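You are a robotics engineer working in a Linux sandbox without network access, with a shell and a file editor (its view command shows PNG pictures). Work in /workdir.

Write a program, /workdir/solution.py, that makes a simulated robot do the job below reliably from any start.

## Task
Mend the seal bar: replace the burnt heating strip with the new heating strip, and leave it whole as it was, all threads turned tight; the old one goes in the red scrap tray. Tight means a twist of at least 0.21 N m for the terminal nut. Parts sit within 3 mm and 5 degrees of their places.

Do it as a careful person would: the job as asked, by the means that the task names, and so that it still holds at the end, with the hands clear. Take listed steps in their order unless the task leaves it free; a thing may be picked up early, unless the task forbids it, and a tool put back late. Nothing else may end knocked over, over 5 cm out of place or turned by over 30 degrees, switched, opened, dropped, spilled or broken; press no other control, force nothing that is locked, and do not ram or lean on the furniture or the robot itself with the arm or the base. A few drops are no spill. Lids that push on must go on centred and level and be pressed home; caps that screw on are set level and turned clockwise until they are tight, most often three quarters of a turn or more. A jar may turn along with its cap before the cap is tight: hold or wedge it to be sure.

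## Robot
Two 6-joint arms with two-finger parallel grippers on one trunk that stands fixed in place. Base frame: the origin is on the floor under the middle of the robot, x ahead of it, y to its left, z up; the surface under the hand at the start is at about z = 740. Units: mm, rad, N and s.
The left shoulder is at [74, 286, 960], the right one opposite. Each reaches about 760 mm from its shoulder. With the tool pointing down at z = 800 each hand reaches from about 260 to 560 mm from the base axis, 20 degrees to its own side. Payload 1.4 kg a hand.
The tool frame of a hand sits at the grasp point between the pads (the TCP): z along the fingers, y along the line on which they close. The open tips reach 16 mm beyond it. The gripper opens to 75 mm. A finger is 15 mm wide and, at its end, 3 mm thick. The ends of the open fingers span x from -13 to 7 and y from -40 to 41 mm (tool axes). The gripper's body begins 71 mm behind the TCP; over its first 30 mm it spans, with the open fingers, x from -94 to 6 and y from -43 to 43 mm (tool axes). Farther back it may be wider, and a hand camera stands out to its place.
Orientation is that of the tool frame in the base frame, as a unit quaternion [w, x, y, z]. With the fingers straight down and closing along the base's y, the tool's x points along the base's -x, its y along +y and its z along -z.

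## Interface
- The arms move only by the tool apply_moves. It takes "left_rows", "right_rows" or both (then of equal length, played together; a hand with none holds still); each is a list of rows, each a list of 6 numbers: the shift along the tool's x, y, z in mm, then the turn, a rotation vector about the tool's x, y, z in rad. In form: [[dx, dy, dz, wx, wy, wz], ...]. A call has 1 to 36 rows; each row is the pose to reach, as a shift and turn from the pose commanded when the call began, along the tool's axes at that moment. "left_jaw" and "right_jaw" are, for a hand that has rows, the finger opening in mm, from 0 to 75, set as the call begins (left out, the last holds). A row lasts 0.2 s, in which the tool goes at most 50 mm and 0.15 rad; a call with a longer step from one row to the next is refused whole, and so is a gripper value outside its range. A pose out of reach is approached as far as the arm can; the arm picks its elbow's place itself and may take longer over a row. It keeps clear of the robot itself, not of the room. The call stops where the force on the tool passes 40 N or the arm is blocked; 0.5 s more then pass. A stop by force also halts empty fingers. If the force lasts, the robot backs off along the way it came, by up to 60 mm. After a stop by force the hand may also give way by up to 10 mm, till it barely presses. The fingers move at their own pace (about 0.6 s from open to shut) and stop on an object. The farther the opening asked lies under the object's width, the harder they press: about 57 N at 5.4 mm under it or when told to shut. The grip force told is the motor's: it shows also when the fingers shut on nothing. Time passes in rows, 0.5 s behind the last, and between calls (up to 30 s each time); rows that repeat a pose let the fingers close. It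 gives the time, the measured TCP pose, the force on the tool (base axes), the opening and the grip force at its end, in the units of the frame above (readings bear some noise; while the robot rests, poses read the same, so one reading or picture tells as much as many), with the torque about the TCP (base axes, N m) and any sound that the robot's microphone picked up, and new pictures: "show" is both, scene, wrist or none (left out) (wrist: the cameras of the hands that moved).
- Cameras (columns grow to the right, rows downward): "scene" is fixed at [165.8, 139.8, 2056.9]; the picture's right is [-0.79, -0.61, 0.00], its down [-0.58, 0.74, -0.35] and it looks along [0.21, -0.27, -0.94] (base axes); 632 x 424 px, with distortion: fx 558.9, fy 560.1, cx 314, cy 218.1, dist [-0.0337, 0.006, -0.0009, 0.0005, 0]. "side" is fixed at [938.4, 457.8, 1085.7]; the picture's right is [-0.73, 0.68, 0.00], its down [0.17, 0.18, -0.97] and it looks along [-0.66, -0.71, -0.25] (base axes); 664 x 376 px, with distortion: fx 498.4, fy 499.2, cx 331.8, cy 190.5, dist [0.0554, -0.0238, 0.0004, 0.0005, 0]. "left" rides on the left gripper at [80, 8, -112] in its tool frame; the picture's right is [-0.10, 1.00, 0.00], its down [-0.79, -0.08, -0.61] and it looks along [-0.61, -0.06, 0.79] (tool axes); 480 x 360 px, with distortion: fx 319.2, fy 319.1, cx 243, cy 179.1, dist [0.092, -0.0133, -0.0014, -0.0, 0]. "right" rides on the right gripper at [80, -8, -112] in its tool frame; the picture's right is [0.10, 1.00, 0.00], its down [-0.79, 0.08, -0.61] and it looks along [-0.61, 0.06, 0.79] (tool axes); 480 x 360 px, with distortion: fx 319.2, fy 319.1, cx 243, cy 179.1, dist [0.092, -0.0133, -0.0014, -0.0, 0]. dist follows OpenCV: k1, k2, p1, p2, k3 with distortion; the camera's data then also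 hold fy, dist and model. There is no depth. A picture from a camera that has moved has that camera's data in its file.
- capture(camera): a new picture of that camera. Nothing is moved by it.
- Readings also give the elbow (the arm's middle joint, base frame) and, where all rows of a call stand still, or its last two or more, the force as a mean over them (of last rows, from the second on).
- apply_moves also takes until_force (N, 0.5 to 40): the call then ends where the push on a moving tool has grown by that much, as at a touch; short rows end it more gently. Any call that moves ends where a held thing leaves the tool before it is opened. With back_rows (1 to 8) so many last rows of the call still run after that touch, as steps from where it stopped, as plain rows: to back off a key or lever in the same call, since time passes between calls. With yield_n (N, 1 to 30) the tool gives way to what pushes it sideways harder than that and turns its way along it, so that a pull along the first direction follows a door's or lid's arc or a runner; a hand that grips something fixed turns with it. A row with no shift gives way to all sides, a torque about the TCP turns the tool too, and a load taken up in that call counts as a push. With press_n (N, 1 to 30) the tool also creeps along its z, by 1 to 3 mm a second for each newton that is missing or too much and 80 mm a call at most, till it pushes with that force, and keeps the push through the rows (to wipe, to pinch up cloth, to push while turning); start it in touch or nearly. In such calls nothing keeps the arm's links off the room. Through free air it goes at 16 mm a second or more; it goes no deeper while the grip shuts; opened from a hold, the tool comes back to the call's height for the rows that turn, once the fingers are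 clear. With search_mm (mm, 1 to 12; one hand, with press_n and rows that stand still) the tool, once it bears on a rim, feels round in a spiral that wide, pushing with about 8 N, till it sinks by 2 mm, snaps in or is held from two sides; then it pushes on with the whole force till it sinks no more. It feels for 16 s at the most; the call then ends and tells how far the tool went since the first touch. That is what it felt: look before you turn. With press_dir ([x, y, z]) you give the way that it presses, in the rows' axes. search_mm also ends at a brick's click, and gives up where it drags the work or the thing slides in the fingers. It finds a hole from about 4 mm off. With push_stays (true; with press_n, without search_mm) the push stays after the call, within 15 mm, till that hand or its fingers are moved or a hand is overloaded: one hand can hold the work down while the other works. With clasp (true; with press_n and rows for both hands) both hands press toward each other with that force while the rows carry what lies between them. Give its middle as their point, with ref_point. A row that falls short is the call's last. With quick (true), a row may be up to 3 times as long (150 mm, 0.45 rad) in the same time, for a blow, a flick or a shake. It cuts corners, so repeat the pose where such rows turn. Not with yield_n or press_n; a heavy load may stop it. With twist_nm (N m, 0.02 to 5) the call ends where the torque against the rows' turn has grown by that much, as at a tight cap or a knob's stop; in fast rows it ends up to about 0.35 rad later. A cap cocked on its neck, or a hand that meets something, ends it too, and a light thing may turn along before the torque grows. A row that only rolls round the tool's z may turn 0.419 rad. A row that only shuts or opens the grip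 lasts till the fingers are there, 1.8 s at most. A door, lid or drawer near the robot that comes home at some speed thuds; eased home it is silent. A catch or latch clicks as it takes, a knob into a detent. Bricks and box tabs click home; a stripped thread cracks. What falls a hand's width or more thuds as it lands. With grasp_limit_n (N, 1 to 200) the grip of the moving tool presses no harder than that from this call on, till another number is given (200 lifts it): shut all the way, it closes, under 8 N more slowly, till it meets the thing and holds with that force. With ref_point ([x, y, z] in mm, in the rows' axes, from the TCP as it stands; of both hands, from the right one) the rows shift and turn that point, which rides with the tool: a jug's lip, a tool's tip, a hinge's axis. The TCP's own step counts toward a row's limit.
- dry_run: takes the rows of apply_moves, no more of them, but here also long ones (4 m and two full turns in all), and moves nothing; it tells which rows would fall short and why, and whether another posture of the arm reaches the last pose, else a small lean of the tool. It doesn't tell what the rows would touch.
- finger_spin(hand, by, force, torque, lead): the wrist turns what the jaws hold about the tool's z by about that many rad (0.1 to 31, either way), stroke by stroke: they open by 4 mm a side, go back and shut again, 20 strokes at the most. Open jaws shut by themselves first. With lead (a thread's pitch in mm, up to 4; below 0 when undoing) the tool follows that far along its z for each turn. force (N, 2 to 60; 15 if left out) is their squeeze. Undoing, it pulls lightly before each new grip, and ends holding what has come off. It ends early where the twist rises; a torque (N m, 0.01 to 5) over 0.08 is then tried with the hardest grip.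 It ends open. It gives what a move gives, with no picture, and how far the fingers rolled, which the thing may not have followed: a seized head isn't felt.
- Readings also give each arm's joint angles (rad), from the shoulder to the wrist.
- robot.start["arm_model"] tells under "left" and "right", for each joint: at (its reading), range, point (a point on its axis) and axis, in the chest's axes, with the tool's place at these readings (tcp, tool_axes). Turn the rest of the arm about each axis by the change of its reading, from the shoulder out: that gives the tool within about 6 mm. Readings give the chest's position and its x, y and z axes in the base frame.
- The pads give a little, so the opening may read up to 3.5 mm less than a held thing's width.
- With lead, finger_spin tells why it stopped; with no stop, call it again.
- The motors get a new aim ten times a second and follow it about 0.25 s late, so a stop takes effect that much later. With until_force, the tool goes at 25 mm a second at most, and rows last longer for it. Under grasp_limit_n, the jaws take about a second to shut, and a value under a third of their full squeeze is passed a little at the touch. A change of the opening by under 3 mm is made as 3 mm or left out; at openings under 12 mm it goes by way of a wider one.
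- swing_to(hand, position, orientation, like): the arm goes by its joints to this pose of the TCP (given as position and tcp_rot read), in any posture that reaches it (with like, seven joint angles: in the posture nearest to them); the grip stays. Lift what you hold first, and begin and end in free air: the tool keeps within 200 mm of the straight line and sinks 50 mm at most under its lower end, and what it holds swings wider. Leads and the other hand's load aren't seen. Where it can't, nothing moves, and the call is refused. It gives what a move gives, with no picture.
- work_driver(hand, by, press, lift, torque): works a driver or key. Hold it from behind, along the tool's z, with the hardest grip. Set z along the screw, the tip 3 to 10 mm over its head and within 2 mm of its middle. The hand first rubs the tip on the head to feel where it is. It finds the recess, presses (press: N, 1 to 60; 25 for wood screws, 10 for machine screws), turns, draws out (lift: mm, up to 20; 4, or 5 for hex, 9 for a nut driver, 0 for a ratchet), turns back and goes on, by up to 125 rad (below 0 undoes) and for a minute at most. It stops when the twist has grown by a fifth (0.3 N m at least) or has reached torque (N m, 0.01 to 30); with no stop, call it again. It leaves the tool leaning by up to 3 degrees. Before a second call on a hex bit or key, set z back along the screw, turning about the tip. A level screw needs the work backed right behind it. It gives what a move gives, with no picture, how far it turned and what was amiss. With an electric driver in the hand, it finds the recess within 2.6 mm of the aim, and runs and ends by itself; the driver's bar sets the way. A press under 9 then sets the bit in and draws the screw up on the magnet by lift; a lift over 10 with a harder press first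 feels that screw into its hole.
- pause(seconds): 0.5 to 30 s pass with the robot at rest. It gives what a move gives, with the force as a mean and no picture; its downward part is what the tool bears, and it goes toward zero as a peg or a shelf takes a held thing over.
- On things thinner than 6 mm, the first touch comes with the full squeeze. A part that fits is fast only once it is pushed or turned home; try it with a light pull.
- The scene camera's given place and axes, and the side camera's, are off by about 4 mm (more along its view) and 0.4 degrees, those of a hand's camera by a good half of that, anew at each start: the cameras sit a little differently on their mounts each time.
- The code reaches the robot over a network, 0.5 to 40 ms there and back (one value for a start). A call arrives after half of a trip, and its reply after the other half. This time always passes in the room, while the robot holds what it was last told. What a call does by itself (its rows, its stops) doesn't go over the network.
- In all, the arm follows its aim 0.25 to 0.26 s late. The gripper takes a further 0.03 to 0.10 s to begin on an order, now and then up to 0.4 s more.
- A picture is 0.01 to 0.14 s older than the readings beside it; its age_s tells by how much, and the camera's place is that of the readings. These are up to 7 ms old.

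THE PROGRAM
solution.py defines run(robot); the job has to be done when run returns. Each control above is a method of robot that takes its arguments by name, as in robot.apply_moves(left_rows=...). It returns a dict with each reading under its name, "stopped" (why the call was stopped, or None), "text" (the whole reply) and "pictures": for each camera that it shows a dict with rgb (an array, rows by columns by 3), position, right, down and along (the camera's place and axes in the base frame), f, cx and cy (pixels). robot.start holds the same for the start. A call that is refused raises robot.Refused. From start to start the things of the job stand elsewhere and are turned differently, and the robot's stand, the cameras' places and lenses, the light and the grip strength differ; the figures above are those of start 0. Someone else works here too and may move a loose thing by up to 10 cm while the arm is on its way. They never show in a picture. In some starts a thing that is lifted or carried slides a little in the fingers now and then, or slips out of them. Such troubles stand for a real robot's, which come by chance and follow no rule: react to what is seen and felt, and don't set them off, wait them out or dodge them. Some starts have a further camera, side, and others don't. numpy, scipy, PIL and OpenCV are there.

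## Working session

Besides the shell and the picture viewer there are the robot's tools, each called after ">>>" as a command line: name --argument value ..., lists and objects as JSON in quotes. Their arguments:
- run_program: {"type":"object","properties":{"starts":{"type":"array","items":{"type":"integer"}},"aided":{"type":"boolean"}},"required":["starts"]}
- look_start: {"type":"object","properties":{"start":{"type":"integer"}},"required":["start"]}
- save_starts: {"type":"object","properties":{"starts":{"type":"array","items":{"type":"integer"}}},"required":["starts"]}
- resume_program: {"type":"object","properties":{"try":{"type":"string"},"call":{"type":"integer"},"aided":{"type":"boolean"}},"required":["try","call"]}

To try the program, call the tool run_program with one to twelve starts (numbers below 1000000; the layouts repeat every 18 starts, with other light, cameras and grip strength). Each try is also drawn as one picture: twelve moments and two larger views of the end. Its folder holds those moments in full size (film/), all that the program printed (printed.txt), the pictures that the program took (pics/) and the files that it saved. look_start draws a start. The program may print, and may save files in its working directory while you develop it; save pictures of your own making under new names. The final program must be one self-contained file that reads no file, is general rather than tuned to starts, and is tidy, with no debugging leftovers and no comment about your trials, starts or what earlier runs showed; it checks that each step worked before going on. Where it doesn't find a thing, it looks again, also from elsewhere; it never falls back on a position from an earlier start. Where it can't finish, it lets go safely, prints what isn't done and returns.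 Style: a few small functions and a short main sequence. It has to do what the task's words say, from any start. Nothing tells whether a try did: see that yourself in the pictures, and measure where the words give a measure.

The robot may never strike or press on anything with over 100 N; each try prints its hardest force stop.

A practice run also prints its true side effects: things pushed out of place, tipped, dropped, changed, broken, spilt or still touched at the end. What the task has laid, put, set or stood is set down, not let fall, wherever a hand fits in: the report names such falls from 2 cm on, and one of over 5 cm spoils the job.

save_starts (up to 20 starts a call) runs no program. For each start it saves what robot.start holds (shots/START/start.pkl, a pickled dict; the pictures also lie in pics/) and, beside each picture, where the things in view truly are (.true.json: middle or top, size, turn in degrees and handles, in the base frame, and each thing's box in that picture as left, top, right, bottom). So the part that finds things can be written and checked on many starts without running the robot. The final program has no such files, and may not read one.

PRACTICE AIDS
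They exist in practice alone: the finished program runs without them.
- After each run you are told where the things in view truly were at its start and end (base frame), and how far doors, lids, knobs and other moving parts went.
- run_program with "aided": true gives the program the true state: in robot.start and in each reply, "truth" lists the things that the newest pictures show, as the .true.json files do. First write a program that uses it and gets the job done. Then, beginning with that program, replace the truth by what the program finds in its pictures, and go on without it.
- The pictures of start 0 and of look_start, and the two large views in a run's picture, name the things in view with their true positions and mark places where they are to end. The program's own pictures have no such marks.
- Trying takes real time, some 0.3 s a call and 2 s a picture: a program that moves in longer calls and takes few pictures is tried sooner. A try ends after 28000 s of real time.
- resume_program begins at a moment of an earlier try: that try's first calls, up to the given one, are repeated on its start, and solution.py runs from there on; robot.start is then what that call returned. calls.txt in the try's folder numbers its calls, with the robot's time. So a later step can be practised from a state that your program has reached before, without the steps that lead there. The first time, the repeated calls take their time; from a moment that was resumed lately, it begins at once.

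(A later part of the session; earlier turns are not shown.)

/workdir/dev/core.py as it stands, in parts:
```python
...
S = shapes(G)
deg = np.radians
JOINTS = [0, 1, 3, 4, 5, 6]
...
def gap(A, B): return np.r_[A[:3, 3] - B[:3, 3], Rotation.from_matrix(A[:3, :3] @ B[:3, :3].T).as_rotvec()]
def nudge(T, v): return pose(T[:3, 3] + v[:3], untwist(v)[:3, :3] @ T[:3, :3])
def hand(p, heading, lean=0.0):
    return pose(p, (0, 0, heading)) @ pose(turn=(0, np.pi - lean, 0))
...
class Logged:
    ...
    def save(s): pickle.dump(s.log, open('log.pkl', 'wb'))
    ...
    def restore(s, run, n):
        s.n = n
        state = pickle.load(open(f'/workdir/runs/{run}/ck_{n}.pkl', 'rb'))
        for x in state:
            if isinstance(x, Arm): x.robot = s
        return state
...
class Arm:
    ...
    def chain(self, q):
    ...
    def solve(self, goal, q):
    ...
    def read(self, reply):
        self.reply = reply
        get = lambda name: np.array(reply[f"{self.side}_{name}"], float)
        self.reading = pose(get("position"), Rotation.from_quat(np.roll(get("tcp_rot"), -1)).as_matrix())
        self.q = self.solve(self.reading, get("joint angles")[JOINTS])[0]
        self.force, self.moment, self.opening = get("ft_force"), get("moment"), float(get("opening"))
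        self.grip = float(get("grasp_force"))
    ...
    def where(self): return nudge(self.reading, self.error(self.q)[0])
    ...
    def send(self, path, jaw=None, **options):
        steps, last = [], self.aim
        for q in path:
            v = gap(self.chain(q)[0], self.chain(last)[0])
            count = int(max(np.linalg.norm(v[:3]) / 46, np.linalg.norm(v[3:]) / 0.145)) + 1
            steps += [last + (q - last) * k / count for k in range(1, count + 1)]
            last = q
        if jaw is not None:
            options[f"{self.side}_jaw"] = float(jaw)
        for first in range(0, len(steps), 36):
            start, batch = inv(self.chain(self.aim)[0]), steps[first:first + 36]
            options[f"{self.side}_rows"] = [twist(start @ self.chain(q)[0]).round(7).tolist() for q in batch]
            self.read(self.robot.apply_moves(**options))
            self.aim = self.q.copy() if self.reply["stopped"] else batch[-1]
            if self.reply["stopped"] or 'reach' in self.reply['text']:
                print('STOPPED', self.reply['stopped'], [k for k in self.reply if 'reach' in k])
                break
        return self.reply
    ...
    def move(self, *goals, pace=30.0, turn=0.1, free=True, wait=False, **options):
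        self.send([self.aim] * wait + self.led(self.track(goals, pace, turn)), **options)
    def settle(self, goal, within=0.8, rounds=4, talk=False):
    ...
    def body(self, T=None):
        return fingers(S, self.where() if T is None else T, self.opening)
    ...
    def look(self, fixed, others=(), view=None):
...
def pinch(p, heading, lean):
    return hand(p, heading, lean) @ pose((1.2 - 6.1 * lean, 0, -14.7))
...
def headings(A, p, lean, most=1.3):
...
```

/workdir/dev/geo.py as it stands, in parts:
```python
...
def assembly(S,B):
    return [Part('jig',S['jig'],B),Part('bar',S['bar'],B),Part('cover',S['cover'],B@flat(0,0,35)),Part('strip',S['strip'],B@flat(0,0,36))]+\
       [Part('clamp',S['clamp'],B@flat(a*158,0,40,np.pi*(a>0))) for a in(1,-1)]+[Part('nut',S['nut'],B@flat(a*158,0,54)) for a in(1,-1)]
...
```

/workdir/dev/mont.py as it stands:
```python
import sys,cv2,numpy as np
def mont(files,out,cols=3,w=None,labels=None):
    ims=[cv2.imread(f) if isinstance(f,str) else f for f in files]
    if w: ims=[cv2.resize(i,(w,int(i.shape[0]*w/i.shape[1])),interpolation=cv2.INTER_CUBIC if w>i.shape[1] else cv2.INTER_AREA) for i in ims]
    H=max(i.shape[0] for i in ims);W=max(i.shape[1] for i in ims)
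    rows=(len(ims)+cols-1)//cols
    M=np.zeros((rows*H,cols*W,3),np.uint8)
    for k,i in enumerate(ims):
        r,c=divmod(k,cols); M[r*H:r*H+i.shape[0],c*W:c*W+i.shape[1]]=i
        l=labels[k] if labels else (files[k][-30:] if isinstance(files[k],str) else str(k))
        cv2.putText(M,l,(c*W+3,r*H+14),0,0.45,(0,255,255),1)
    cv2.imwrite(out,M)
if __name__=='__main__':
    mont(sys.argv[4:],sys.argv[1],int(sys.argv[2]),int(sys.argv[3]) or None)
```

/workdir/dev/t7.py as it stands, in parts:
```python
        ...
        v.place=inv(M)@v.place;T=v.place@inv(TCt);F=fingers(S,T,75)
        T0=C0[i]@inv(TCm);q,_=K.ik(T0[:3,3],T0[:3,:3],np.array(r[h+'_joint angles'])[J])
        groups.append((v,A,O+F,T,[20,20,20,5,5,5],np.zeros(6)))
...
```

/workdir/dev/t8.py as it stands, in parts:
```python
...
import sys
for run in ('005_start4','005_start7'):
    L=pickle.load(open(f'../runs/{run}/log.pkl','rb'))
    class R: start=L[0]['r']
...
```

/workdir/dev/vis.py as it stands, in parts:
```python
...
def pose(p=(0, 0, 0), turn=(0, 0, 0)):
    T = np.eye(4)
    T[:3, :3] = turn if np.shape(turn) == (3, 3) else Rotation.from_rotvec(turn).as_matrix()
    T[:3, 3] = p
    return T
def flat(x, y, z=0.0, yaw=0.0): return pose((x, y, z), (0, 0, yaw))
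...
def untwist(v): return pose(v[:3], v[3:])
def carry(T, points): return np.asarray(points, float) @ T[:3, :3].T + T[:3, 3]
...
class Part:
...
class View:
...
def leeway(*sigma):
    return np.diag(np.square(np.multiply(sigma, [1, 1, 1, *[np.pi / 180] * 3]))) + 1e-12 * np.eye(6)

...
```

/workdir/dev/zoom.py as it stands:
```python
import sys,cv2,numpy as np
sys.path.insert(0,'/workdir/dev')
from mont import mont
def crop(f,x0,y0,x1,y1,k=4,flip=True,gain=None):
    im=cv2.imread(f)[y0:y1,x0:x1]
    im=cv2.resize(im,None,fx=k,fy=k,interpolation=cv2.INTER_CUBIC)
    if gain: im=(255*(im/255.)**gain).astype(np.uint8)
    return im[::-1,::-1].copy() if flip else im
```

```bash
cd /workdir/dev; cat > t10.py <<'E'
from core import *
import sys
def replay(run,side='right'):
    L=pickle.load(open(f'../runs/{run}/log.pkl','rb'))
    class R: start=L[0]['r']
    A=Arm(R,side);cmd=A.reading.copy();out=[]
    for l in L[1:]:
        if l['call']!='apply_moves' or side+'_rows' not in l['kw']: continue
        rows=l['kw'][side+'_rows'];qprev=A.q.copy()
        Ts=[cmd]+[cmd@untwist(np.array(r)) for r in rows];cmd=Ts[-1]
        A.read(l['r'])
        if l['r']['stopped']: cmd=A.reading.copy();continue
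        qa=A.solve(cmd,A.q)[0];qb=A.solve(Ts[max(0,len(Ts)-3)],A.q)[0]
        J=A.chain(A.q)[1].copy();J[:3]/=1000
        out.append(dict(n=l['n'],q=A.q.copy(),lag=qa-A.q,last=qa-qb,moved=A.q-qprev,tau=J.T@np.r_[A.force,A.moment],grip=A.grip,p=A.reading[:3,3],jr=np.array(l['r'][side+'_joint angles'])[JOINTS]))
    return out
if __name__=='__main__':
    D=replay('007_start4')
    for d in D[:45]:
        print(d['n'],int(d['grip']>9),'q',d['q'].round(2),'last',(d['last']*1e3).round(0),'lag',(d['lag']*1e3).round(0),'tau',d['tau'].round(2))
    for run in ('007_start4','006_start4','005_start4','005_start7'):
        D=replay(run)
        lag=np.array([d['lag'] for d in D]);tau=np.array([d['tau'] for d in D])
        print(run,[np.polyfit(lag[:,j],tau[:,j],1).round(2).tolist()+[np.corrcoef(lag[:,j],tau[:,j])[0,1].round(2)] for j in range(6)])
        print('  jr-q',(np.mean([d['jr']-d['q'] for d in D],0)*1e3).round(1),(np.std([d['jr']-d['q'] for d in D],0)*1e3).round(1))
E
python t10.py
```

```text
1 0 q [0.58 0.3  1.75 0.58 1.57 0.  ] last [  71.   83.  -28. -183.   -9.  -79.] lag [  1.   7.  -7. -10.  -2.  -7.] tau [-0.18  0.69  1.8   1.26  0.07  0.03]
3 0 q [ 0.59  0.66  1.46  0.5   1.59 -0.07] last [   4.  189. -171.  -20.    9.  -33.] lag [  2.  15. -17.   3.   3.  -4.] tau [-0.35  0.81  2.09  1.5   0.04  0.05]
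5 0 q [ 0.5   0.95  0.99  1.06  1.1  -1.31] last [  -8.   89. -157.  175.  -41. -229.] lag [ -4.  14. -13.  11.  -8. -10.] tau [0.12 0.43 1.48 1.45 0.03 0.3 ]
7 0 q [0.7  0.93 1.02 1.04 2.1  1.19] last [   9.   76. -145.  174.   43.  229.] lag [ 2. 12. -8.  5.  4.  9.] tau [ 0.14 -0.25  0.43  0.61 -0.05 -0.12]
9 0 q [0.69 0.94 1.04 1.01 2.1  1.19] last [-15.  13.  37. -38.   3.   2.] lag [-5. 10.  9. -6.  5.  5.] tau [-0.03  0.45  1.01  0.88 -0.01 -0.16]
11 0 q [0.69 0.96 1.08 0.96 2.1  1.19] last [ -3.  10.  19. -26.  -2.  -3.] lag [-4. 12.  8. -7. -5. -1.] tau [ 0.42 -0.67 -0.32  0.04 -0.05  0.01]
12 0 q [0.68 0.96 1.08 0.96 2.1  1.19] last [-0.  4.  2. -3.  2.  8.] lag [-4. 12.  7. -7. -4.  2.] tau [-0.15 -0.51 -0.25  0.05  0.09 -0.06]
14 1 q [ 0.5   0.96  1.09  0.95  1.08 -1.33] last [ -10.   98. -191.  234.  -64. -306.] lag [ -3.  11. -12.   9.  -1.  -6.] tau [ 0.68  1.3   2.36  1.75 -0.13  0.31]
15 0 q [0.68 0.95 1.09 0.95 2.09 1.18] last [   8.   98. -192.  235.   63.  302.] lag [  3.  19. -20.  14.  12.  10.] tau [-0.59  0.44  1.47  1.31  0.13 -0.26]
16 1 q [ 0.51  0.96  1.08  0.95  1.08 -1.33] last [ -10.   98. -192.  234.  -64. -306.] lag [ -6.  16. -10.   6.  -2.  -5.] tau [ 1.26  1.25  2.3   1.81 -0.33  0.4 ]
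17 0 q [0.68 0.96 1.08 0.96 2.09 1.18] last [   8.   98. -192.  235.   63.  302.] lag [ 4. 12. -7.  4.  9.  8.] tau [-0.96  0.87  1.84  1.48  0.25 -0.29]
18 1 q [ 0.51  0.96  1.08  0.95  1.08 -1.32] last [ -10.   98. -192.  234.  -64. -306.] lag [ -5.  16. -11.   9.   2. -15.] tau [ 0.61  0.83  1.51  1.16 -0.26  0.25]
19 0 q [0.69 0.95 1.09 0.95 2.09 1.19] last [   8.   98. -192.  235.   63.  302.] lag [  2.  18. -18.  16.   6.   5.] tau [-0.82  1.03  1.81  1.32  0.16 -0.25]
20 1 q [ 0.51  0.95  1.09  0.95  1.08 -1.33] last [ -10.   99. -192.  234.  -64. -306.] lag [ -7.  19. -14.  10.  -3.  -7.] tau [ 0.62  0.27  1.48  1.55 -0.22  0.4 ]
21 0 q [ 0.51  0.87  1.26  0.73  1.15 -1.02] last [  16. -113.  201. -240.   64.  316.] lag [  5. -15.   9.  -7.   6.   3.] tau [-0.07 -0.19 -0.25 -0.15  0.   -0.07]
22 0 q [ 0.54  0.78  1.45  0.48  1.31 -0.59] last [  21.  -54.  109. -151.  115.  283.] lag [  3. -18.   9.  -6.   7.   6.] tau [-0.27  0.07 -0.76 -0.67  0.08 -0.11]
23 0 q [ 0.58  0.75  1.52  0.37  1.52 -0.19] last [ 28. -20.  42. -61. 143. 262.] lag [  3. -19.  16. -17.   4.   6.] tau [-0.12 -0.23 -0.71 -0.5   0.04 -0.07]
24 0 q [0.63 0.75 1.52 0.38 1.74 0.19] last [ 28.  24. -30.  37. 146. 257.] lag [ 2.  3. -9.  3.  8.  7.] tau [-0.29 -0.07  0.33  0.3   0.07 -0.06]
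25 0 q [0.66 0.79 1.41 0.53 1.93 0.59] last [ 22.  41. -86. 122. 125. 272.] lag [  2.  13. -13.  12.   7.   9.] tau [-0.4   0.72  1.9   1.36  0.11 -0.24]
26 0 q [0.68 0.9  1.18 0.83 2.06 1.03] last [  12.   81. -162.  209.   82.  295.] lag [ 3. 12. -9.  7.  9. 10.] tau [-0.55  1.07  2.22  1.67  0.14 -0.32]
27 0 q [0.68 0.95 1.08 0.96 2.09 1.18] last [   3.   54. -104.  124.   27.  153.] lag [  5.  15. -10.   7.  13.   9.] tau [-0.63  0.92  2.03  1.66  0.13 -0.32]
29 1 q [ 0.51  0.96  1.07  0.96  1.08 -1.33] last [ -10.   99. -192.  234.  -64. -306.] lag [-7. 11. -1. -2. -1. -2.] tau [ 0.54  1.21  2.42  1.88 -0.16  0.38]
30 0 q [0.68 0.95 1.08 0.96 2.09 1.18] last [   8.   98. -192.  235.   63.  302.] lag [ 3. 12. -7.  4.  9.  7.] tau [-0.69  1.37  2.23  1.63  0.13 -0.27]
31 1 q [ 0.51  0.96  1.07  0.96  1.08 -1.33] last [ -10.   99. -192.  234.  -64. -306.] lag [-5. 11. -3. -0.  1. -6.] tau [ 1.01  1.2   2.6   2.06 -0.17  0.39]
32 0 q [0.69 0.96 1.06 0.98 2.1  1.18] last [   8.   98. -192.  235.   63.  302.] lag [  1.   4.   9. -10.   6.   6.] tau [-0.49  0.82  1.74  1.42  0.03 -0.26]
33 1 q [ 0.51  0.96  1.07  0.96  1.08 -1.33] last [ -10.   99. -192.  234.  -64. -306.] lag [-5. 13. -3. -1.  2. -4.] tau [ 0.64  0.36  2.02  1.78 -0.2   0.19]
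34 0 q [0.68 0.95 1.09 0.95 2.09 1.18] last [   8.   98. -192.  235.   63.  302.] lag [  4.  20. -21.  16.   9.  10.] tau [-1.23  1.16  2.15  1.66  0.28 -0.36]
35 1 q [ 0.51  0.95  1.08  0.96  1.08 -1.32] last [ -10.   99. -192.  234.  -64. -306.] lag [-5. 16. -9.  6.  2. -7.] tau [ 0.96  0.65  1.88  1.67 -0.22  0.38]
36 0 q [ 0.51  0.87  1.26  0.73  1.15 -1.03] last [  16. -113.  201. -240.   64.  316.] lag [  4. -14.   5.  -6.   9.   9.] tau [ 0.01 -0.73 -1.53 -1.12 -0.   -0.21]
37 0 q [ 0.54  0.78  1.45  0.48  1.31 -0.59] last [  21.  -55.  110. -151.  115.  283.] lag [  3. -13.   4.  -4.   7.   4.] tau [-0.5  -0.55 -1.7  -1.25  0.16 -0.23]
38 0 q [ 0.58  0.74  1.52  0.37  1.52 -0.19] last [ 28. -20.  42. -61. 143. 262.] lag [  2. -18.  11.  -9.   4.   5.] tau [ 0.06 -0.32 -0.56 -0.35 -0.04 -0.06]
39 0 q [0.62 0.74 1.51 0.4  1.73 0.19] last [ 28.  24. -30.  37. 146. 257.] lag [ 3.  4.  2. -4. 10.  8.] tau [-0.34  0.7   0.95  0.52  0.08 -0.08]
40 0 q [0.66 0.79 1.4  0.54 1.93 0.6 ] last [ 22.  41. -86. 122. 125. 272.] lag [ 3. 12. -8.  9.  5.  5.] tau [-0.42  0.47  1.13  0.8   0.12 -0.13]
41 0 q [0.68 0.9  1.18 0.84 2.06 1.03] last [  12.   81. -162.  209.   82.  295.] lag [ 3. 12. -4.  4. 10.  7.] tau [-0.61  0.69  1.61  1.27  0.16 -0.28]
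42 0 q [0.69 0.96 1.06 0.98 2.1  1.19] last [   3.   54. -104.  124.   27.  153.] lag [ 2.  7.  5. -9.  5.  4.] tau [-0.59  1.02  2.23  1.84  0.08 -0.32]
44 1 q [ 0.51  0.96  1.07  0.97  1.08 -1.33] last [ -10.   99. -192.  234.  -64. -306.] lag [-5. 13. -3. -2. -1. -6.] tau [ 0.86  1.02  2.02  1.57 -0.22  0.3 ]
45 0 q [0.69 0.95 1.08 0.97 2.1  1.19] last [   8.   98. -193.  236.   63.  302.] lag [  1.  14. -10.   4.   2.   3.] tau [-0.7   0.81  1.55  1.23  0.11 -0.23]
46 1 q [ 0.51  0.96  1.07  0.97  1.08 -1.33] last [ -10.   99. -193.  234.  -64. -306.] lag [-5. 12. -2. -2. -1. -4.] tau [ 0.88  1.03  2.22  1.74 -0.1   0.33]
47 0 q [0.68 0.95 1.07 0.97 2.09 1.18] last [   8.   99. -193.  236.   63.  302.] lag [ 3. 10. -1. -0.  9.  7.] tau [-0.3   1.05  1.84  1.41  0.01 -0.27]
48 1 q [ 0.51  0.95  1.07  0.97  1.08 -1.32] last [ -10.   99. -193.  234.  -64. -306.] lag [ -5.  13.  -3.   1.   1. -13.] tau [ 0.95  0.55  1.63  1.42 -0.27  0.29]
49 0 q [0.68 0.95 1.08 0.96 2.09 1.18] last [   8.   99. -193.  236.   63.  302.] lag [  3.  15. -11.   9.   9.  10.] tau [-0.17  1.1   2.36  1.92 -0.05 -0.34]
50 1 q [ 0.51  0.95  1.07  0.97  1.08 -1.33] last [ -10.   99. -193.  234.  -64. -306.] lag [-5. 15. -6.  4.  0. -7.] tau [ 1.19  0.99  2.4   1.84 -0.36  0.28]
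51 0 q [ 0.51  0.88  1.25  0.75  1.14 -1.03] last [  16. -113.  202. -240.   64.  316.] lag [  4. -22.  19. -18.  11.   9.] tau [-0.41 -0.39 -0.5  -0.28  0.09 -0.09]
52 0 q [ 0.54  0.78  1.45  0.48  1.31 -0.59] last [  21.  -55.  110. -151.  115.  283.] lag [  2. -15.   4.   0.   7.   5.] tau [-0.27 -0.4  -1.67 -1.29  0.06 -0.23]
53 0 q [ 0.58  0.74  1.52  0.38  1.52 -0.19] last [ 28. -21.  42. -61. 143. 262.] lag [  1. -19.  15. -15.   5.   6.] tau [-0.05 -0.1  -0.87 -0.67 -0.02 -0.09]
007_start4 [[-133.99, -0.08, np.float64(-0.83)], [31.4, 0.33, np.float64(0.65)], [-86.35, 0.93, np.float64(-0.63)], [66.49, 0.88, np.float64(0.53)], [17.32, -0.06, np.float64(0.56)], [-30.8, 0.02, np.float64(-0.88)]]
  jr-q [-0.2 -0.4  0.6 -0.3  0.2 -0.2] [0.8 1.2 2.2 2.  1.  1.1]
006_start4 [[-91.61, 0.02, np.float64(-0.73)], [-24.94, 1.04, np.float64(-0.24)], [-28.29, 1.14, np.float64(-0.22)], [20.67, 0.96, np.float64(0.19)], [11.1, -0.07, np.float64(0.45)], [-30.58, 0.03, np.float64(-0.67)]]
  jr-q [-0.2 -0.7  1.  -0.6  0.2  0. ] [0.7 1.3 2.1 1.8 1.  1.2]
005_start4 [[-14.65, -0.02, np.float64(-0.43)], [-21.01, -0.01, np.float64(-0.69)], [-19.94, 0.03, np.float64(-0.25)], [3.05, 0.01, np.float64(0.04)], [4.66, -0.01, np.float64(0.32)], [-5.0, -0.0, np.float64(-0.64)]]
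  jr-q [-0.4  0.1  0.2 -0.3 -0.  -0.3] [0.9 0.9 1.  0.9 0.8 1.1]
005_start7 [[-6.03, -0.02, np.float64(-0.12)], [-19.72, -0.02, np.float64(-0.66)], [-44.5, -0.04, np.float64(-0.36)], [10.36, -0.04, np.float64(0.14)], [3.45, 0.01, np.float64(0.19)], [-4.0, -0.01, np.float64(-0.42)]]
  jr-q [-0.   0.3 -0.2 -0.1  0.3 -0. ] [0.9 1.1 1.  1.  1.  1.1]
```

```bash
cd /workdir/dev; cat > t11.py <<'E'
from core import *
L=pickle.load(open('../runs/007_start4/log.pkl','rb'))
A,B=pickle.load(open('../runs/007_start4/ck_76.pkl','rb'))
parts=assembly(S,B)
for l in L[1:]:
    r=l['r']
    if 'right_position' in r: A.read(r)
    if not r.get('pictures') or l['n']>50: continue
    T=A.where();v=View(r['pictures']['right'],T@A.mount)
    moved,share,info=fit(v,parts[:1],parts[1:]+A.body(T),pose(T[:3,3]),leeway(3,3,3,.7,.7,.7))
    d=gap(inv(moved)@T,T);sd=np.sqrt(np.diag(np.linalg.inv(info+np.linalg.inv(leeway(3,3,3,.7,.7,.7)))))
    print(l['n'],int(A.grip>9),'%.2f'%share,d[:3].round(1),np.degrees(d[3:]).round(1),'sd',sd[:3].round(1),np.degrees(sd[3:]).round(2),'F',A.force)
E
python t11.py
```

```text
2 0 0.93 [-0.6 -0.2  0.1] [ 0.  -0.1 -0. ] sd [1.8 1.9 1.5] [0.49 0.51 0.46] F [-3.8 -2.9 -1.1]
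4 0 0.90 [ 0.2 -0.4 -0.5] [ 0.2 -0.1 -0.1] sd [1.2 1.3 1. ] [0.54 0.54 0.53] F [-5.  -4.1 -0.4]
6 0 0.86 [-0.  -0.1 -0.5] [-0.1 -0.1  0. ] sd [1.  1.8 2. ] [0.64 0.62 0.62] F [-5.2 -3.   0.6]
8 0 0.88 [ 0.6 -1.2  0.7] [-0.1  0.1 -0.2] sd [1.8 1.1 2.1] [0.63 0.62 0.47] F [-2.5 -1.5  1.1]
10 0 0.90 [ 0.3  0.4 -0.2] [-0.  0.  0.] sd [1.4 0.9 1.6] [0.61 0.61 0.46] F [-2.9 -2.   0.1]
13 0 0.86 [ 0.6 -0.1 -0.5] [-0.1 -0.   0. ] sd [1.  0.7 1. ] [0.55 0.56 0.45] F [ 0.2 -0.3  1.2]
14 1 0.67 [ 0.2  0.7 -2.3] [ 0.1 -0.2  0.2] sd [0.7 1.4 1.2] [0.59 0.57 0.55] F [-7.3 -3.1 -0.6]
15 0 0.83 [ 2.3 -2.3 -0.4] [-0.2 -0.1 -0.2] sd [1.1 0.7 1.1] [0.56 0.56 0.44] F [-4.  -4.2  0.7]
16 1 0.69 [ 0.1  0.  -1.6] [ 0.  -0.2  0.2] sd [0.7 1.4 1.3] [0.59 0.56 0.55] F [-7.4 -1.8 -0.3]
17 0 0.88 [ 2.1 -2.1 -0.3] [-0.2 -0.  -0.2] sd [1.1 0.7 1.2] [0.56 0.57 0.43] F [-4.1 -5.1  0. ]
18 1 0.70 [-0.1  0.2 -2. ] [-0.  -0.2  0.2] sd [0.7 1.4 1.2] [0.59 0.56 0.54] F [-4.7 -1.6 -0.3]
19 0 0.89 [ 1.6 -2.3 -0.3] [-0.1  0.  -0.3] sd [1.1 0.7 1.1] [0.55 0.57 0.42] F [-3.8 -4.6 -0.6]
20 1 0.71 [-0.1  0.2 -1.9] [ 0.1 -0.2  0.2] sd [0.7 1.4 1.3] [0.59 0.56 0.55] F [-5.4 -2.   1.6]
28 0 0.84 [ 1.7 -2.  -0.2] [-0.2 -0.  -0.1] sd [1.2 0.8 1.2] [0.56 0.58 0.43] F [-5.1 -5.   0.1]
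29 1 0.72 [ 0.   0.1 -1.8] [ 0.  -0.2  0.2] sd [0.7 1.4 1.3] [0.59 0.56 0.55] F [-7.6 -3.6 -0.3]
30 0 0.87 [ 1.9 -2.3 -0.5] [-0.1 -0.  -0.3] sd [1.1 0.7 1.2] [0.56 0.57 0.42] F [-4.9 -4.9 -0.9]
31 1 0.72 [-0.1  0.2 -1.6] [ 0.  -0.2  0.2] sd [0.7 1.4 1.3] [0.59 0.56 0.55] F [-8.9 -3.3 -0.1]
32 0 0.90 [ 2.  -2.1 -0.2] [-0.1 -0.  -0.2] sd [1.1 0.8 1.1] [0.56 0.57 0.42] F [-4.4 -4.2  0. ]
33 1 0.75 [ 0.2  0.  -1.8] [-0.  -0.2  0.2] sd [0.7 1.4 1.3] [0.58 0.56 0.54] F [-8.4 -4.1  1.1]
34 0 0.81 [ 1.8 -2.2 -0.6] [-0.1 -0.1 -0.3] sd [1.2 0.8 1.2] [0.56 0.57 0.44] F [-4.2 -5.9 -0.4]
35 1 0.75 [ 0.1  0.1 -1.4] [ 0.  -0.2  0.1] sd [0.7 1.4 1.3] [0.59 0.57 0.56] F [-6.9 -2.1  0.7]
43 0 0.86 [ 1.7 -2.   0.2] [-0.1 -0.  -0.2] sd [1.2 0.8 1.2] [0.56 0.58 0.44] F [-5.8 -5.3  0.1]
44 1 0.68 [ 0.1  0.2 -1.4] [ 0.  -0.2  0.2] sd [0.7 1.4 1.3] [0.6  0.57 0.56] F [-6.7 -2.3 -0.3]
45 0 0.86 [ 1.7 -2.   0.1] [-0.1  0.  -0.2] sd [1.2 0.8 1.2] [0.57 0.58 0.45] F [-3.4 -4.  -0.2]
46 1 0.68 [-0.   0.2 -1.3] [-0.  -0.2  0.2] sd [0.7 1.4 1.3] [0.6  0.57 0.56] F [-7.7 -2.8 -0.2]
47 0 0.82 [ 1.6 -1.9  0.2] [-0.   0.1 -0.2] sd [1.2 0.8 1.3] [0.56 0.58 0.45] F [-4.5 -3.8 -0.5]
48 1 0.76 [-0.1 -0.  -1.7] [ 0.  -0.2  0.2] sd [0.7 1.4 1.3] [0.6  0.56 0.56] F [-6.3 -1.8  0.5]
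49 0 0.85 [ 1.3 -1.9  0.1] [-0.  -0.  -0.2] sd [1.2 0.8 1.3] [0.57 0.58 0.45] F [-6.6 -4.9  0. ]
50 1 0.74 [-0.  -0.2 -1.2] [-0.1 -0.2  0.2] sd [0.7 1.4 1.3] [0.6  0.56 0.57] F [-9.1 -3.1 -0.2]
```

```bash
cd /workdir/dev; ls ../runs/007_start4/pics | tail -3; python - <<'E'
from zoom import *
import glob
f=sorted(glob.glob('../runs/007_start4/pics/*right.png'))[-1]
a=crop(f,170,60,330,210,5,True,0.6);b=crop('../runs/006_start4/pics/093_right.png',170,50,330,200,5,True,0.6)
cv2.imwrite('../view/z1.png',np.hstack([a,b]))
E
```

```text
095_right.png
097_right.json
097_right.png
```

View /workdir/view/z1.png

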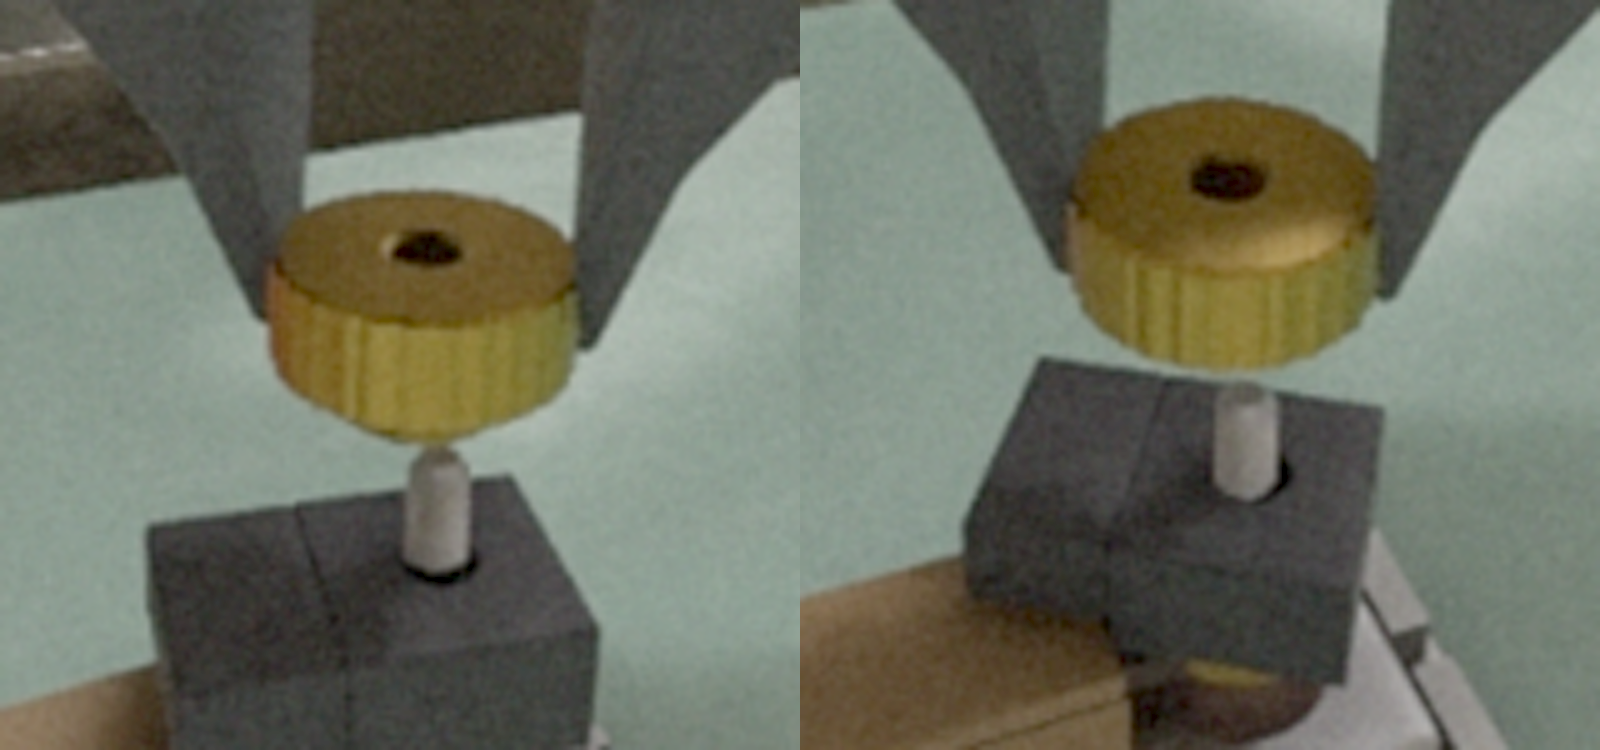

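```bash
cd /workdir; cat > solution.py <<'E'
import sys,os,time
sys.path.insert(0,'/workdir/dev')
from core import *
def run(robot):
    robot=Logged(robot)
    try:
        A,B=robot.restore('007_start4',76)
        parts=assembly(S,B)
        del parts[7]
        parts[5].place=parts[5].place@flat(0,0,0,deg(-11))
        P=carry(B,[-158,0,0])
        lean=deg(30);mid,half=headings(A,P+[0,0,60],lean,1.19)
        nut=Part('nut',S['nut'],None)
        A.move(pinch(P+[0,0,80],mid,lean))
        grip=inv(pinch(P+[0,0,7.5],mid,lean))@flat(*P)
        def see():
            nonlocal grip
            nut.place=A.where()@grip
            v=A.look(parts[:2],parts[2:]+[nut]);T=A.where()
            nut.place=T@grip
            m,share,_=fit(v,[nut],parts+A.body(),pose(nut.place[:3,3],T[:3,:3]),leeway(2,.3,2,.5,3,.1))
            nut.place=m@nut.place;grip=inv(T)@nut.place
            print('  nut at',(nut.place[:3,3]-P).round(1),'tilt',np.degrees(nut.place[:2,2]).round(1),'grip',grip[:3,3].round(1),round(share,2))
        see()
        R=nut.place[:3,:3]
        at=lambda dx,dy,z:pose(P+carry(flat(0,0,0,mid),[dx,dy,z]),R)@inv(grip)
        for dx,dy in ((0,0),(1,0),(2,0),(3,0),(-1,0),(-2,0),(-3,0),(0,1),(0,2),(0,3),(0,-1),(0,-2),(0,-3)):
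            A.move(at(dx,dy,74),pace=5);A.move(at(dx,dy,68),pace=3);A.settle(at(dx,dy,68),rounds=2)
            see()
            off=carry(flat(0,0,0,-mid),nut.place[:3,3]-P)
            A.move(at(dx,dy,53),pace=2)
            now=carry(flat(0,0,0,-mid),(A.where()@grip)[:3,3]-P)
            print('TRY',dx,dy,'seen',off.round(1),'ends',now.round(1),A.force,robot.n)
        A.move(at(0,0,80),pace=5)
        A.move(pinch(P+[-60,-40,120],mid,deg(20)))
        q0=A.aim.copy()
        for js in ((0,1),(4,2),(5,3)):
            for d in [0,8,16,24,30]+list(range(26,-31,-4))+list(range(-26,1,4)):
                q=q0.copy();q[list(js)]+=d*1e-3
                A.send([q],show='wrist');robot.log[-1]['ramp']=(js,d)
    finally:
        robot.save()
E
```

```text
(no output)
```

>>> resume_program --try "007_start4" --call 76 --aided true

```text
start 4: the program ran to its end; ended at 324 s after 162 calls; force stops 0; side effects: sb nut is still touched; picture: runs/008_start4/film.png
truly, at the start (base frame, mm): new heating strip middle [443.0, -176.0, 756.0], turned -134.0 degrees; non-stick cover middle [368.0, -135.0, 775.0], turned -135.0 degrees; end clamp middle [475.0, -29.0, 787.0], turned -135.0 degrees; end clamp middle [262.0, -242.0, 787.0], turned 45.0 degrees; terminal nut middle [480.0, -23.0, 802.0], turned -135.0 degrees; terminal nut middle [257.0, -247.0, 802.0], turned -135.0 degrees; scrap top [215.0, -108.0, 744.0], turned -142.0 degrees; seal bar middle [368.0, -135.0, 775.0], turned -135.0 degrees; red scrap tray middle [215.0, -108.0, 752.0], turned -142.0 degrees; strip rest middle [461.0, -194.0, 747.0], turned -134.0 degrees; leaflet middle [606.0, -345.0, 873.0], turned -132.0 degrees; figure seven type block middle [104.0,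 -525.0, 761.0], turned -135.0 degrees; type tray middle [16.0, -473.0, 746.0], turned -135.0 degrees; figure two type block middle [22.0, -514.0, 761.0], turned -135.0 degrees; figure four type block middle [68.0, -561.0, 761.0], turned -135.0 degrees
truly, at the end (base frame, mm): new heating strip middle [443.0, -176.0, 756.0], turned -134.0 degrees; non-stick cover middle [367.0, -136.0, 775.0], turned -135.0 degrees; end clamp middle [474.0, -29.0, 787.0], turned -147.0 degrees; end clamp middle [262.0, -242.0, 787.0], turned 45.0 degrees; terminal nut middle [419.0, -67.0, 860.0], turned -12.0 degrees; terminal nut middle [256.0, -247.0, 802.0], turned -135.0 degrees; scrap top [215.0, -108.0, 744.0], turned -142.0 degrees; seal bar middle [368.0, -136.0, 775.0], turned -135.0 degrees; strip rest middle [461.0, -194.0, 747.0], turned -134.0 degrees; red scrap tray middle [215.0, -108.0, 752.0], turned -142.0 degrees; leaflet middle [606.0, -345.0, 873.0], turned -132.0 degrees
een [-0.7 -0.2 64.2] ends [-0.3  1.1 58.8] [-5.2 -3.6  3.1] 90
look n=95 share 0.77 surprise [-0.4  0.6 -0.4] [0.1 0.  0.1] sd [0.7 0.7 0.6]
  nut at [ 0.2 -0.4 65.2] tilt [1.4 1.2] grip [ 7.1  0.3 22.5] 0.76
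TRY 2 0 seen [-0.1 -0.5 65.2] ends [ 0.1  1.4 58.9] [-2.7 -2.6  2.5] 96
look n=101 share 0.70 surprise [ 0.3 -0.2 -0.1] [ 0.  -0.1 -0. ] sd [0.6 0.7 0.6]
  nut at [ 3.   1.1 65.5] tilt [1. 1.] grip [ 6.7  0.3 23.1] 0.78
TRY 3 0 seen [ 3.1 -0.7 65.5] ends [ 5.5  1.6 63.8] [-1.8 -1.8  3.4] 102
look n=107 share 0.68 surprise [ 0.3 -0.5 -0.3] [-0.  -0.1  0. ] sd [0.6 0.7 0.6]
  nut at [-1.2 -0.6 66.7] tilt [1.4 1.4] grip [ 6.6  0.3 23.2] 0.74
TRY -1 0 seen [-1.4  0.1 66.7] ends [ 0.2 -0.5 58.4] [-0.3 -0.5  3.7] 108
look n=113 share 0.71 surprise [0.2 0.  0.1] [ 0.2 -0.   0. ] sd [0.6 0.7 0.6]
  nut at [-1.7 -1.1 66.7] tilt [1.5 1.2] grip [ 6.5  0.3 23.3] 0.75
TRY -2 0 seen [-2.   0.  66.7] ends [ 0.6  1.1 58.7] [ 0.6 -0.2  0.2] 114
look n=119 share 0.84 surprise [-0.2  0.4  0.2] [ 0.1 -0.1  0. ] sd [0.6 0.7 0.6]
  nut at [-3.1 -2.  67.2] tilt [1.7 1.4] grip [ 6.5  0.3 23.2] 0.78
TRY -3 0 seen [-3.7  0.  67.2] ends [-2.5  1.7 63.8] [-2.7 -2.5  6.6] 120
look n=125 share 0.79 surprise [ 0.4 -0.7 -0.2] [-0.  -0.1 -0.1] sd [0.6 0.7 0.6]
  nut at [-0.5 -0.5 66.9] tilt [1.4 1.4] grip [ 6.4  0.3 23.3] 0.79
TRY 0 1 seen [-0.7 -0.1 66.9] ends [ 0.8  1.6 58.5] [ 0.  -1.5  3.6] 126
look n=131 share 0.74 surprise [-0.1 -0.2 -0.4] [0.1 0.1 0.1] sd [0.6 0.7 0.6]
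  nut at [-2.5 -0.2 64.8] tilt [1.1 1.2] grip [ 6.4  0.3 23.4] 0.77
TRY 0 2 seen [-2.2  1.2 64.8] ends [ 0.5  2.  58.4] [-2.4 -2.9  2. ] 132
look n=137 share 0.77 surprise [ 0.7 -0.7  0. ] [ 0.  -0.1 -0.1] sd [0.6 0.7 0.6]
  nut at [-2.3  1.4 64.7] tilt [1.5 1.3] grip [ 6.2  0.3 23.5] 0.79
TRY 0 3 seen [-1.1  2.4 64.7] ends [ 1.4  3.4 63.6] [-5.4 -3.   4.2] 138
look n=142 share 0.83 surprise [-0.6  0.8  0.1] [0.3 0.1 0.1] sd [0.6 0.7 0.6]
  nut at [ 0.2  0.5 67.8] tilt [1.8 1.1] grip [ 5.9  0.3 23.9] 0.79
TRY 0 -1 seen [ 0.5  0.3 67.8] ends [ 1.1 -0.9 58.2] [-1.5  0.1  1.9] 143
look n=148 share 0.82 surprise [-0.5  0.4 -0.3] [0.1 0.1 0.2] sd [0.6 0.7 0.6]
  nut at [-1.8 -2.3 65.8] tilt [1.6 1.3] grip [ 6.1  0.3 23.6] 0.81
TRY 0 -2 seen [-2.7 -0.9 65.8] ends [ 0.6 -1.3 58.2] [-4.  -2.7  2.2] 149
look n=154 share 0.78 surprise [-0.2  0.3 -0.2] [-0.  -0.1  0.1] sd [0.6 0.7 0.6]
  nut at [-0.3 -2.4 65.8] tilt [1.7 1.4] grip [ 5.9  0.4 23.8] 0.78
TRY 0 -3 seen [-1.5 -1.8 65.8] ends [ 0.8 -2.5 62.4] [1.5 2.  3. ] 155
```

```bash
cd /workdir/runs/008_start4; head -12 printed.txt; tail -3 calls.txt; ls pics | wc -l; cd ../../dev; cat > t12.py <<'E'
from core import *
L=pickle.load(open('../runs/008_start4/log.pkl','rb'))
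A,B=pickle.load(open('../runs/007_start4/ck_76.pkl','rb'))
parts=assembly(S,B);del parts[7]
R=[l for l in L if 'ramp' in l];print(len(L),len(R))
ref=None
for l in R:
    r=l['r'];A.read(r);js,d=l['ramp']
    if ref is None:
        T=A.where();v=View(r['pictures']['right'],T@A.mount)
        moved,share,info=fit(v,parts[:2],parts[2:]+A.body(T),pose(T[:3,3]),leeway(3,3,3,.7,.7,.7))
        ref=gap(inv(moved)@T,A.reading)
    T=nudge(A.reading,ref);v=View(r['pictures']['right'],T@A.mount)
    J=A.chain(A.q)[1][:,list(js)]
    moved,share,info=fit(v,parts[:2],parts[2:]+A.body(T),pose(T[:3,3]),J@J.T*.01**2+leeway(.1,.1,.1,.02,.02,.02),0)
    e=np.linalg.lstsq(J*np.array([1,1,1,200,200,200])[:,None],gap(inv(moved)@T,T)*[1,1,1,200,200,200],rcond=None)[0]*1e3
    if d==0 and (not 'last' in dir() or last!=js): q0=A.q.copy();last=js
    rd=(A.q-q0)[list(js)]*1e3
    print(js,d,'read',rd.round(1),'true',(rd+e).round(1),'diff',e.round(1),'%.2f'%share)
E
python t12.py
```

```text
look n=78 share 0.80 surprise [ 0.2 -0.6 -0.9] [-0.1 -0.  -0.1] sd [1.3 1.4 1.2]
  nut at [-2.9 -1.3 65.4] tilt [1.6 1.3] grip [ 7.4  0.2 22.3] 0.76
look n=83 share 0.77 surprise [0.4 0.1 0.2] [ 0.1 -0.1  0. ] sd [0.7 0.7 0.6]
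  nut at [-1.6 -0.8 66.3] tilt [2.  1.6] grip [ 7.3  0.3 22.5] 0.77
TRY 0 0 seen [-1.8  0.2 66.3] ends [ 0.4  0.  59.3] [-0.8 -0.3  3.9] 84
look n=89 share 0.78 surprise [-0.7  0.3 -0.9] [0.1 0.2 0.1] sd [0.6 0.7 0.6]
  nut at [-0.5 -0.5 64.2] tilt [1.2 1. ] grip [ 7.2  0.3 22.5] 0.75
TRY 1 0 seen [-0.7 -0.2 64.2] ends [-0.3  1.1 58.8] [-5.2 -3.6  3.1] 90
look n=95 share 0.77 surprise [-0.4  0.6 -0.4] [0.1 0.  0.1] sd [0.7 0.7 0.6]
  nut at [ 0.2 -0.4 65.2] tilt [1.4 1.2] grip [ 7.1  0.3 22.5] 0.76
TRY 2 0 seen [-0.1 -0.5 65.2] ends [ 0.1  1.4 58.9] [-2.7 -2.6  2.5] 96
look n=101 share 0.70 surprise [ 0.3 -0.2 -0.1] [ 0.  -0.1 -0. ] sd [0.6 0.7 0.6]
236 322.3 s apply_moves
237 323.0 s apply_moves
238 323.7 s apply_moves
192
163 81
(0, 1) 0 read [0. 0.] true [0.2 0.2] diff [0.2 0.2] 0.70
(0, 1) 8 read [ 5.3 -0.1] true [1.3 0.5] diff [-4.   0.5] 0.69
(0, 1) 16 read [13.8  1.3] true [9.6 1.2] diff [-4.2 -0.1] 0.67
(0, 1) 24 read [21.9  2.3] true [17.3  2. ] diff [-4.6 -0.3] 0.61
(0, 1) 30 read [23.9  5.9] true [18.8  7. ] diff [-5.1  1.1] 0.66
(0, 1) 26 read [24.   6.5] true [20.2  7.2] diff [-3.7  0.7] 0.63
(0, 1) 22 read [21.7  7.5] true [19.5  8.3] diff [-2.2  0.7] 0.63
(0, 1) 18 read [19.2  8.4] true [20.2  7.4] diff [ 1. -1.] 0.67
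(0, 1) 14 read [16.6  7.7] true [17.7  7.5] diff [ 1.1 -0.3] 0.68
(0, 1) 10 read [14.7  8.1] true [16.2  8.3] diff [1.6 0.1] 0.66
(0, 1) 6 read [12.   7.3] true [14.2  8. ] diff [2.2 0.7] 0.66
(0, 1) 2 read [5.8 7.2] true [6.9 8.3] diff [1.1 1.1] 0.70
(0, 1) -2 read [0.8 2.8] true [1.4 5.3] diff [0.5 2.5] 0.71
(0, 1) -6 read [-2.2  2.3] true [0.1 2.8] diff [2.2 0.5] 0.68
(0, 1) -10 read [-7.7 -1.1] true [-6.8 -0.4] diff [0.9 0.7] 0.73
(0, 1) -14 read [-11.2  -9.7] true [-9.1 -9.7] diff [ 2.1 -0. ] 0.78
(0, 1) -18 read [-13.   -9.7] true [-10.8  -9.8] diff [ 2.1 -0.1] 0.79
(0, 1) -22 read [-17.1 -18.3] true [-14.6 -18. ] diff [2.5 0.3] 0.78
(0, 1) -26 read [-20.  -20.6] true [-17.9 -20.4] diff [2.2 0.2] 0.78
(0, 1) -30 read [-28.8 -24. ] true [-27.3 -23.7] diff [1.4 0.3] 0.77
(0, 1) -26 read [-26.3 -22.4] true [-26.8 -21.7] diff [-0.5  0.6] 0.77
(0, 1) -22 read [-23.  -21.9] true [-25.7 -22.3] diff [-2.8 -0.4] 0.65
(0, 1) -18 read [-22.  -20.9] true [-26.3 -21.1] diff [-4.3 -0.2] 0.65
(0, 1) -14 read [-18.1 -22.2] true [-21.8 -22.1] diff [-3.7  0.1] 0.64
(0, 1) -10 read [-14.7 -21.8] true [-18.7 -21.7] diff [-4.  0.] 0.67
(0, 1) -6 read [ -7.5 -21. ] true [-11.2 -21.8] diff [-3.7 -0.8] 0.72
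(0, 1) -2 read [ -3.2 -20.3] true [ -7.5 -20.5] diff [-4.3 -0.2] 0.76
(4, 2) 0 read [0. 0.] true [ 5.8 -0.9] diff [ 5.8 -0.9] 0.80
(4, 2) 8 read [ 3.7 -0.9] true [ 8.9 -1.6] diff [ 5.2 -0.7] 0.80
(4, 2) 16 read [ 7.9 15.9] true [11.4 14.6] diff [ 3.5 -1.3] 0.65
(4, 2) 24 read [15.3 10.7] true [19.4  8.9] diff [ 4.1 -1.8] 0.64
(4, 2) 30 read [23.3 22.5] true [25.8 21.5] diff [ 2.5 -1. ] 0.68
(4, 2) 26 read [23.6 22.4] true [27.5 21.2] diff [ 3.8 -1.2] 0.66
(4, 2) 22 read [23.1 21.4] true [27.5 20.1] diff [ 4.4 -1.2] 0.69
(4, 2) 18 read [20.7 22.9] true [25.9 22.6] diff [ 5.2 -0.3] 0.74
(4, 2) 14 read [16.8 13.7] true [20.2 13.3] diff [ 3.4 -0.4] 0.64
(4, 2) 10 read [17.9  7.1] true [22.6  6.1] diff [ 4.8 -0.9] 0.66
(4, 2) 6 read [7.4 6.9] true [12.5  6.3] diff [ 5.1 -0.5] 0.66
(4, 2) 2 read [8.  3.3] true [12.8  2.4] diff [ 4.9 -0.9] 0.63
(4, 2) -2 read [3.2 6. ] true [9.1 5.4] diff [ 6.  -0.6] 0.74
(4, 2) -6 read [1.9 1.6] true [8.6 1.1] diff [ 6.7 -0.4] 0.78
(4, 2) -10 read [-6.5 -4.5] true [-1.3 -4.1] diff [5.2 0.5] 0.67
(4, 2) -14 read [ -5.3 -11.7] true [ -0.1 -11.9] diff [ 5.2 -0.2] 0.69
(4, 2) -18 read [-15.8 -11.5] true [-10.9 -11. ] diff [5.  0.5] 0.65
(4, 2) -22 read [-18.2 -19. ] true [-13.6 -19.3] diff [ 4.6 -0.3] 0.67
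(4, 2) -26 read [-17.3 -21. ] true [-12.2 -21.2] diff [ 5.2 -0.1] 0.75
(4, 2) -30 read [-20.2 -24.9] true [-13.8 -24.7] diff [6.5 0.2] 0.78
(4, 2) -26 read [-19.  -24.1] true [-15.7 -24.2] diff [ 3.4 -0.1] 0.68
(4, 2) -22 read [-18.8 -24.3] true [-14.7 -25.1] diff [ 4.1 -0.7] 0.67
(4, 2) -18 read [-19.2 -22.6] true [-15.1 -23.2] diff [ 4.1 -0.6] 0.70
(4, 2) -14 read [-18.6 -17.5] true [-16.1 -18.7] diff [ 2.5 -1.2] 0.69
(4, 2) -10 read [-18.2 -16.1] true [-15.2 -16.3] diff [ 3.  -0.2] 0.70
(4, 2) -6 read [-15.5 -14.3] true [-14.5 -14.5] diff [ 0.9 -0.2] 0.80
(4, 2) -2 read [-7.1 -7. ] true [-5.  -7.4] diff [ 2.1 -0.4] 0.67
(5, 3) 0 read [0. 0.] true [-5.4 -4. ] diff [-5.4 -4. ] 0.66
(5, 3) 8 read [5.9 9.9] true [-5.4  6.4] diff [-11.3  -3.5] 0.63
(5, 3) 16 read [9.2 9. ] true [-2.7  6.4] diff [-11.9  -2.6] 0.63
(5, 3) 24 read [18.5 23.4] true [15.2  3.4] diff [ -3.3 -20. ] 0.57
(5, 3) 30 read [20.4 24.4] true [21.5  7.2] diff [  1.1 -17.2] 0.62
(5, 3) 26 read [21.3 24. ] true [18.3 10.2] diff [ -3.  -13.8] 0.65
(5, 3) 22 read [19.5 23.8] true [17.2  9.2] diff [ -2.3 -14.6] 0.67
(5, 3) 18 read [21.4 19.4] true [17.9  7.4] diff [ -3.6 -12. ] 0.65
(5, 3) 14 read [15.3 20.2] true [12.9  8.3] diff [ -2.3 -12. ] 0.66
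(5, 3) 10 read [15.2 21. ] true [11.7 10.4] diff [ -3.5 -10.6] 0.64
(5, 3) 6 read [10.4 15.2] true [5.4 3.4] diff [ -5.  -11.9] 0.58
(5, 3) 2 read [10.4 15.2] true [-0.2  8.8] diff [-10.6  -6.5] 0.51
(5, 3) -2 read [6.  2.4] true [-5.8 -1.5] diff [-11.9  -3.9] 0.63
(5, 3) -6 read [2.6 3.2] true [-13.   0.] diff [-15.7  -3.2] 0.57
(5, 3) -10 read [-1.3  1. ] true [-16.6  -1.6] diff [-15.3  -2.6] 0.57
(5, 3) -14 read [-7.6 -7.9] true [-10.8  -6.1] diff [-3.2  1.8] 0.82
(5, 3) -18 read [-8.2 -6.6] true [-25.2  -8.6] diff [-17.   -1.9] 0.55
(5, 3) -22 read [-14.5 -12.4] true [-14.2 -12.5] diff [ 0.3 -0. ] 0.80
(5, 3) -26 read [-16.2 -14.4] true [-31.6 -16.7] diff [-15.4  -2.3] 0.66
(5, 3) -30 read [-29.6 -22.4] true [-42.1 -23.4] diff [-12.5  -1. ] 0.63
(5, 3) -26 read [-28.9 -20.9] true [-43.3 -22.6] diff [-14.5  -1.8] 0.56
(5, 3) -22 read [-21.5 -19.2] true [-38.7 -20.9] diff [-17.2  -1.8] 0.56
(5, 3) -18 read [-21.9 -16.5] true [-40.6 -18.8] diff [-18.6  -2.3] 0.51
(5, 3) -14 read [-17.  -16.8] true [-36.  -19.3] diff [-19.   -2.5] 0.50
(5, 3) -10 read [-14.2  -9.4] true [-28.2 -11.8] diff [-14.   -2.4] 0.57
(5, 3) -6 read [-13.2  -8.9] true [-30.7 -11.2] diff [-17.5  -2.2] 0.49
(5, 3) -2 read [-9.  -0.4] true [-25.6  -2.8] diff [-16.6  -2.4] 0.58
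```

```bash
cd /workdir; cat > solution.py <<'E'
import sys,os,time
sys.path.insert(0,'/workdir/dev')
from core import *
def run(robot):
    robot=Logged(robot)
    rng=np.random.default_rng(1);out=[]
    try:
        A=Arm(robot,'right');L=Arm(robot,'left')
        L.send([L.solve(hand([250,400,950],.3),L.q)[0]])
        for r,lean in ((220,0),(330,0),(430,0),(520,30),(620,45)):
            b=.45
            p=np.array([60+r*np.cos(b),-300+r*np.sin(b),880])
            q0=A.solve(hand(p,b,deg(lean)),A.q)[0]
            A.send([q0])
            for k in range(26):
                was=A.aim.copy();qw=A.q.copy()
                q=A.solve(hand(p+rng.uniform(-14,14,3),b+rng.normal()*.05,deg(lean)),A.q)[0]
                n=(1,4)[k%2]
                A.send([was+(q-was)*(i+1)/n for i in range(n)])
                out.append((r,n,was,qw,q,A.q.copy(),A.chain(q)[1],A.force))
        pickle.dump(out,open('id.pkl','wb'))
    finally:
        robot.save()
E
```

```text
(no output)
```

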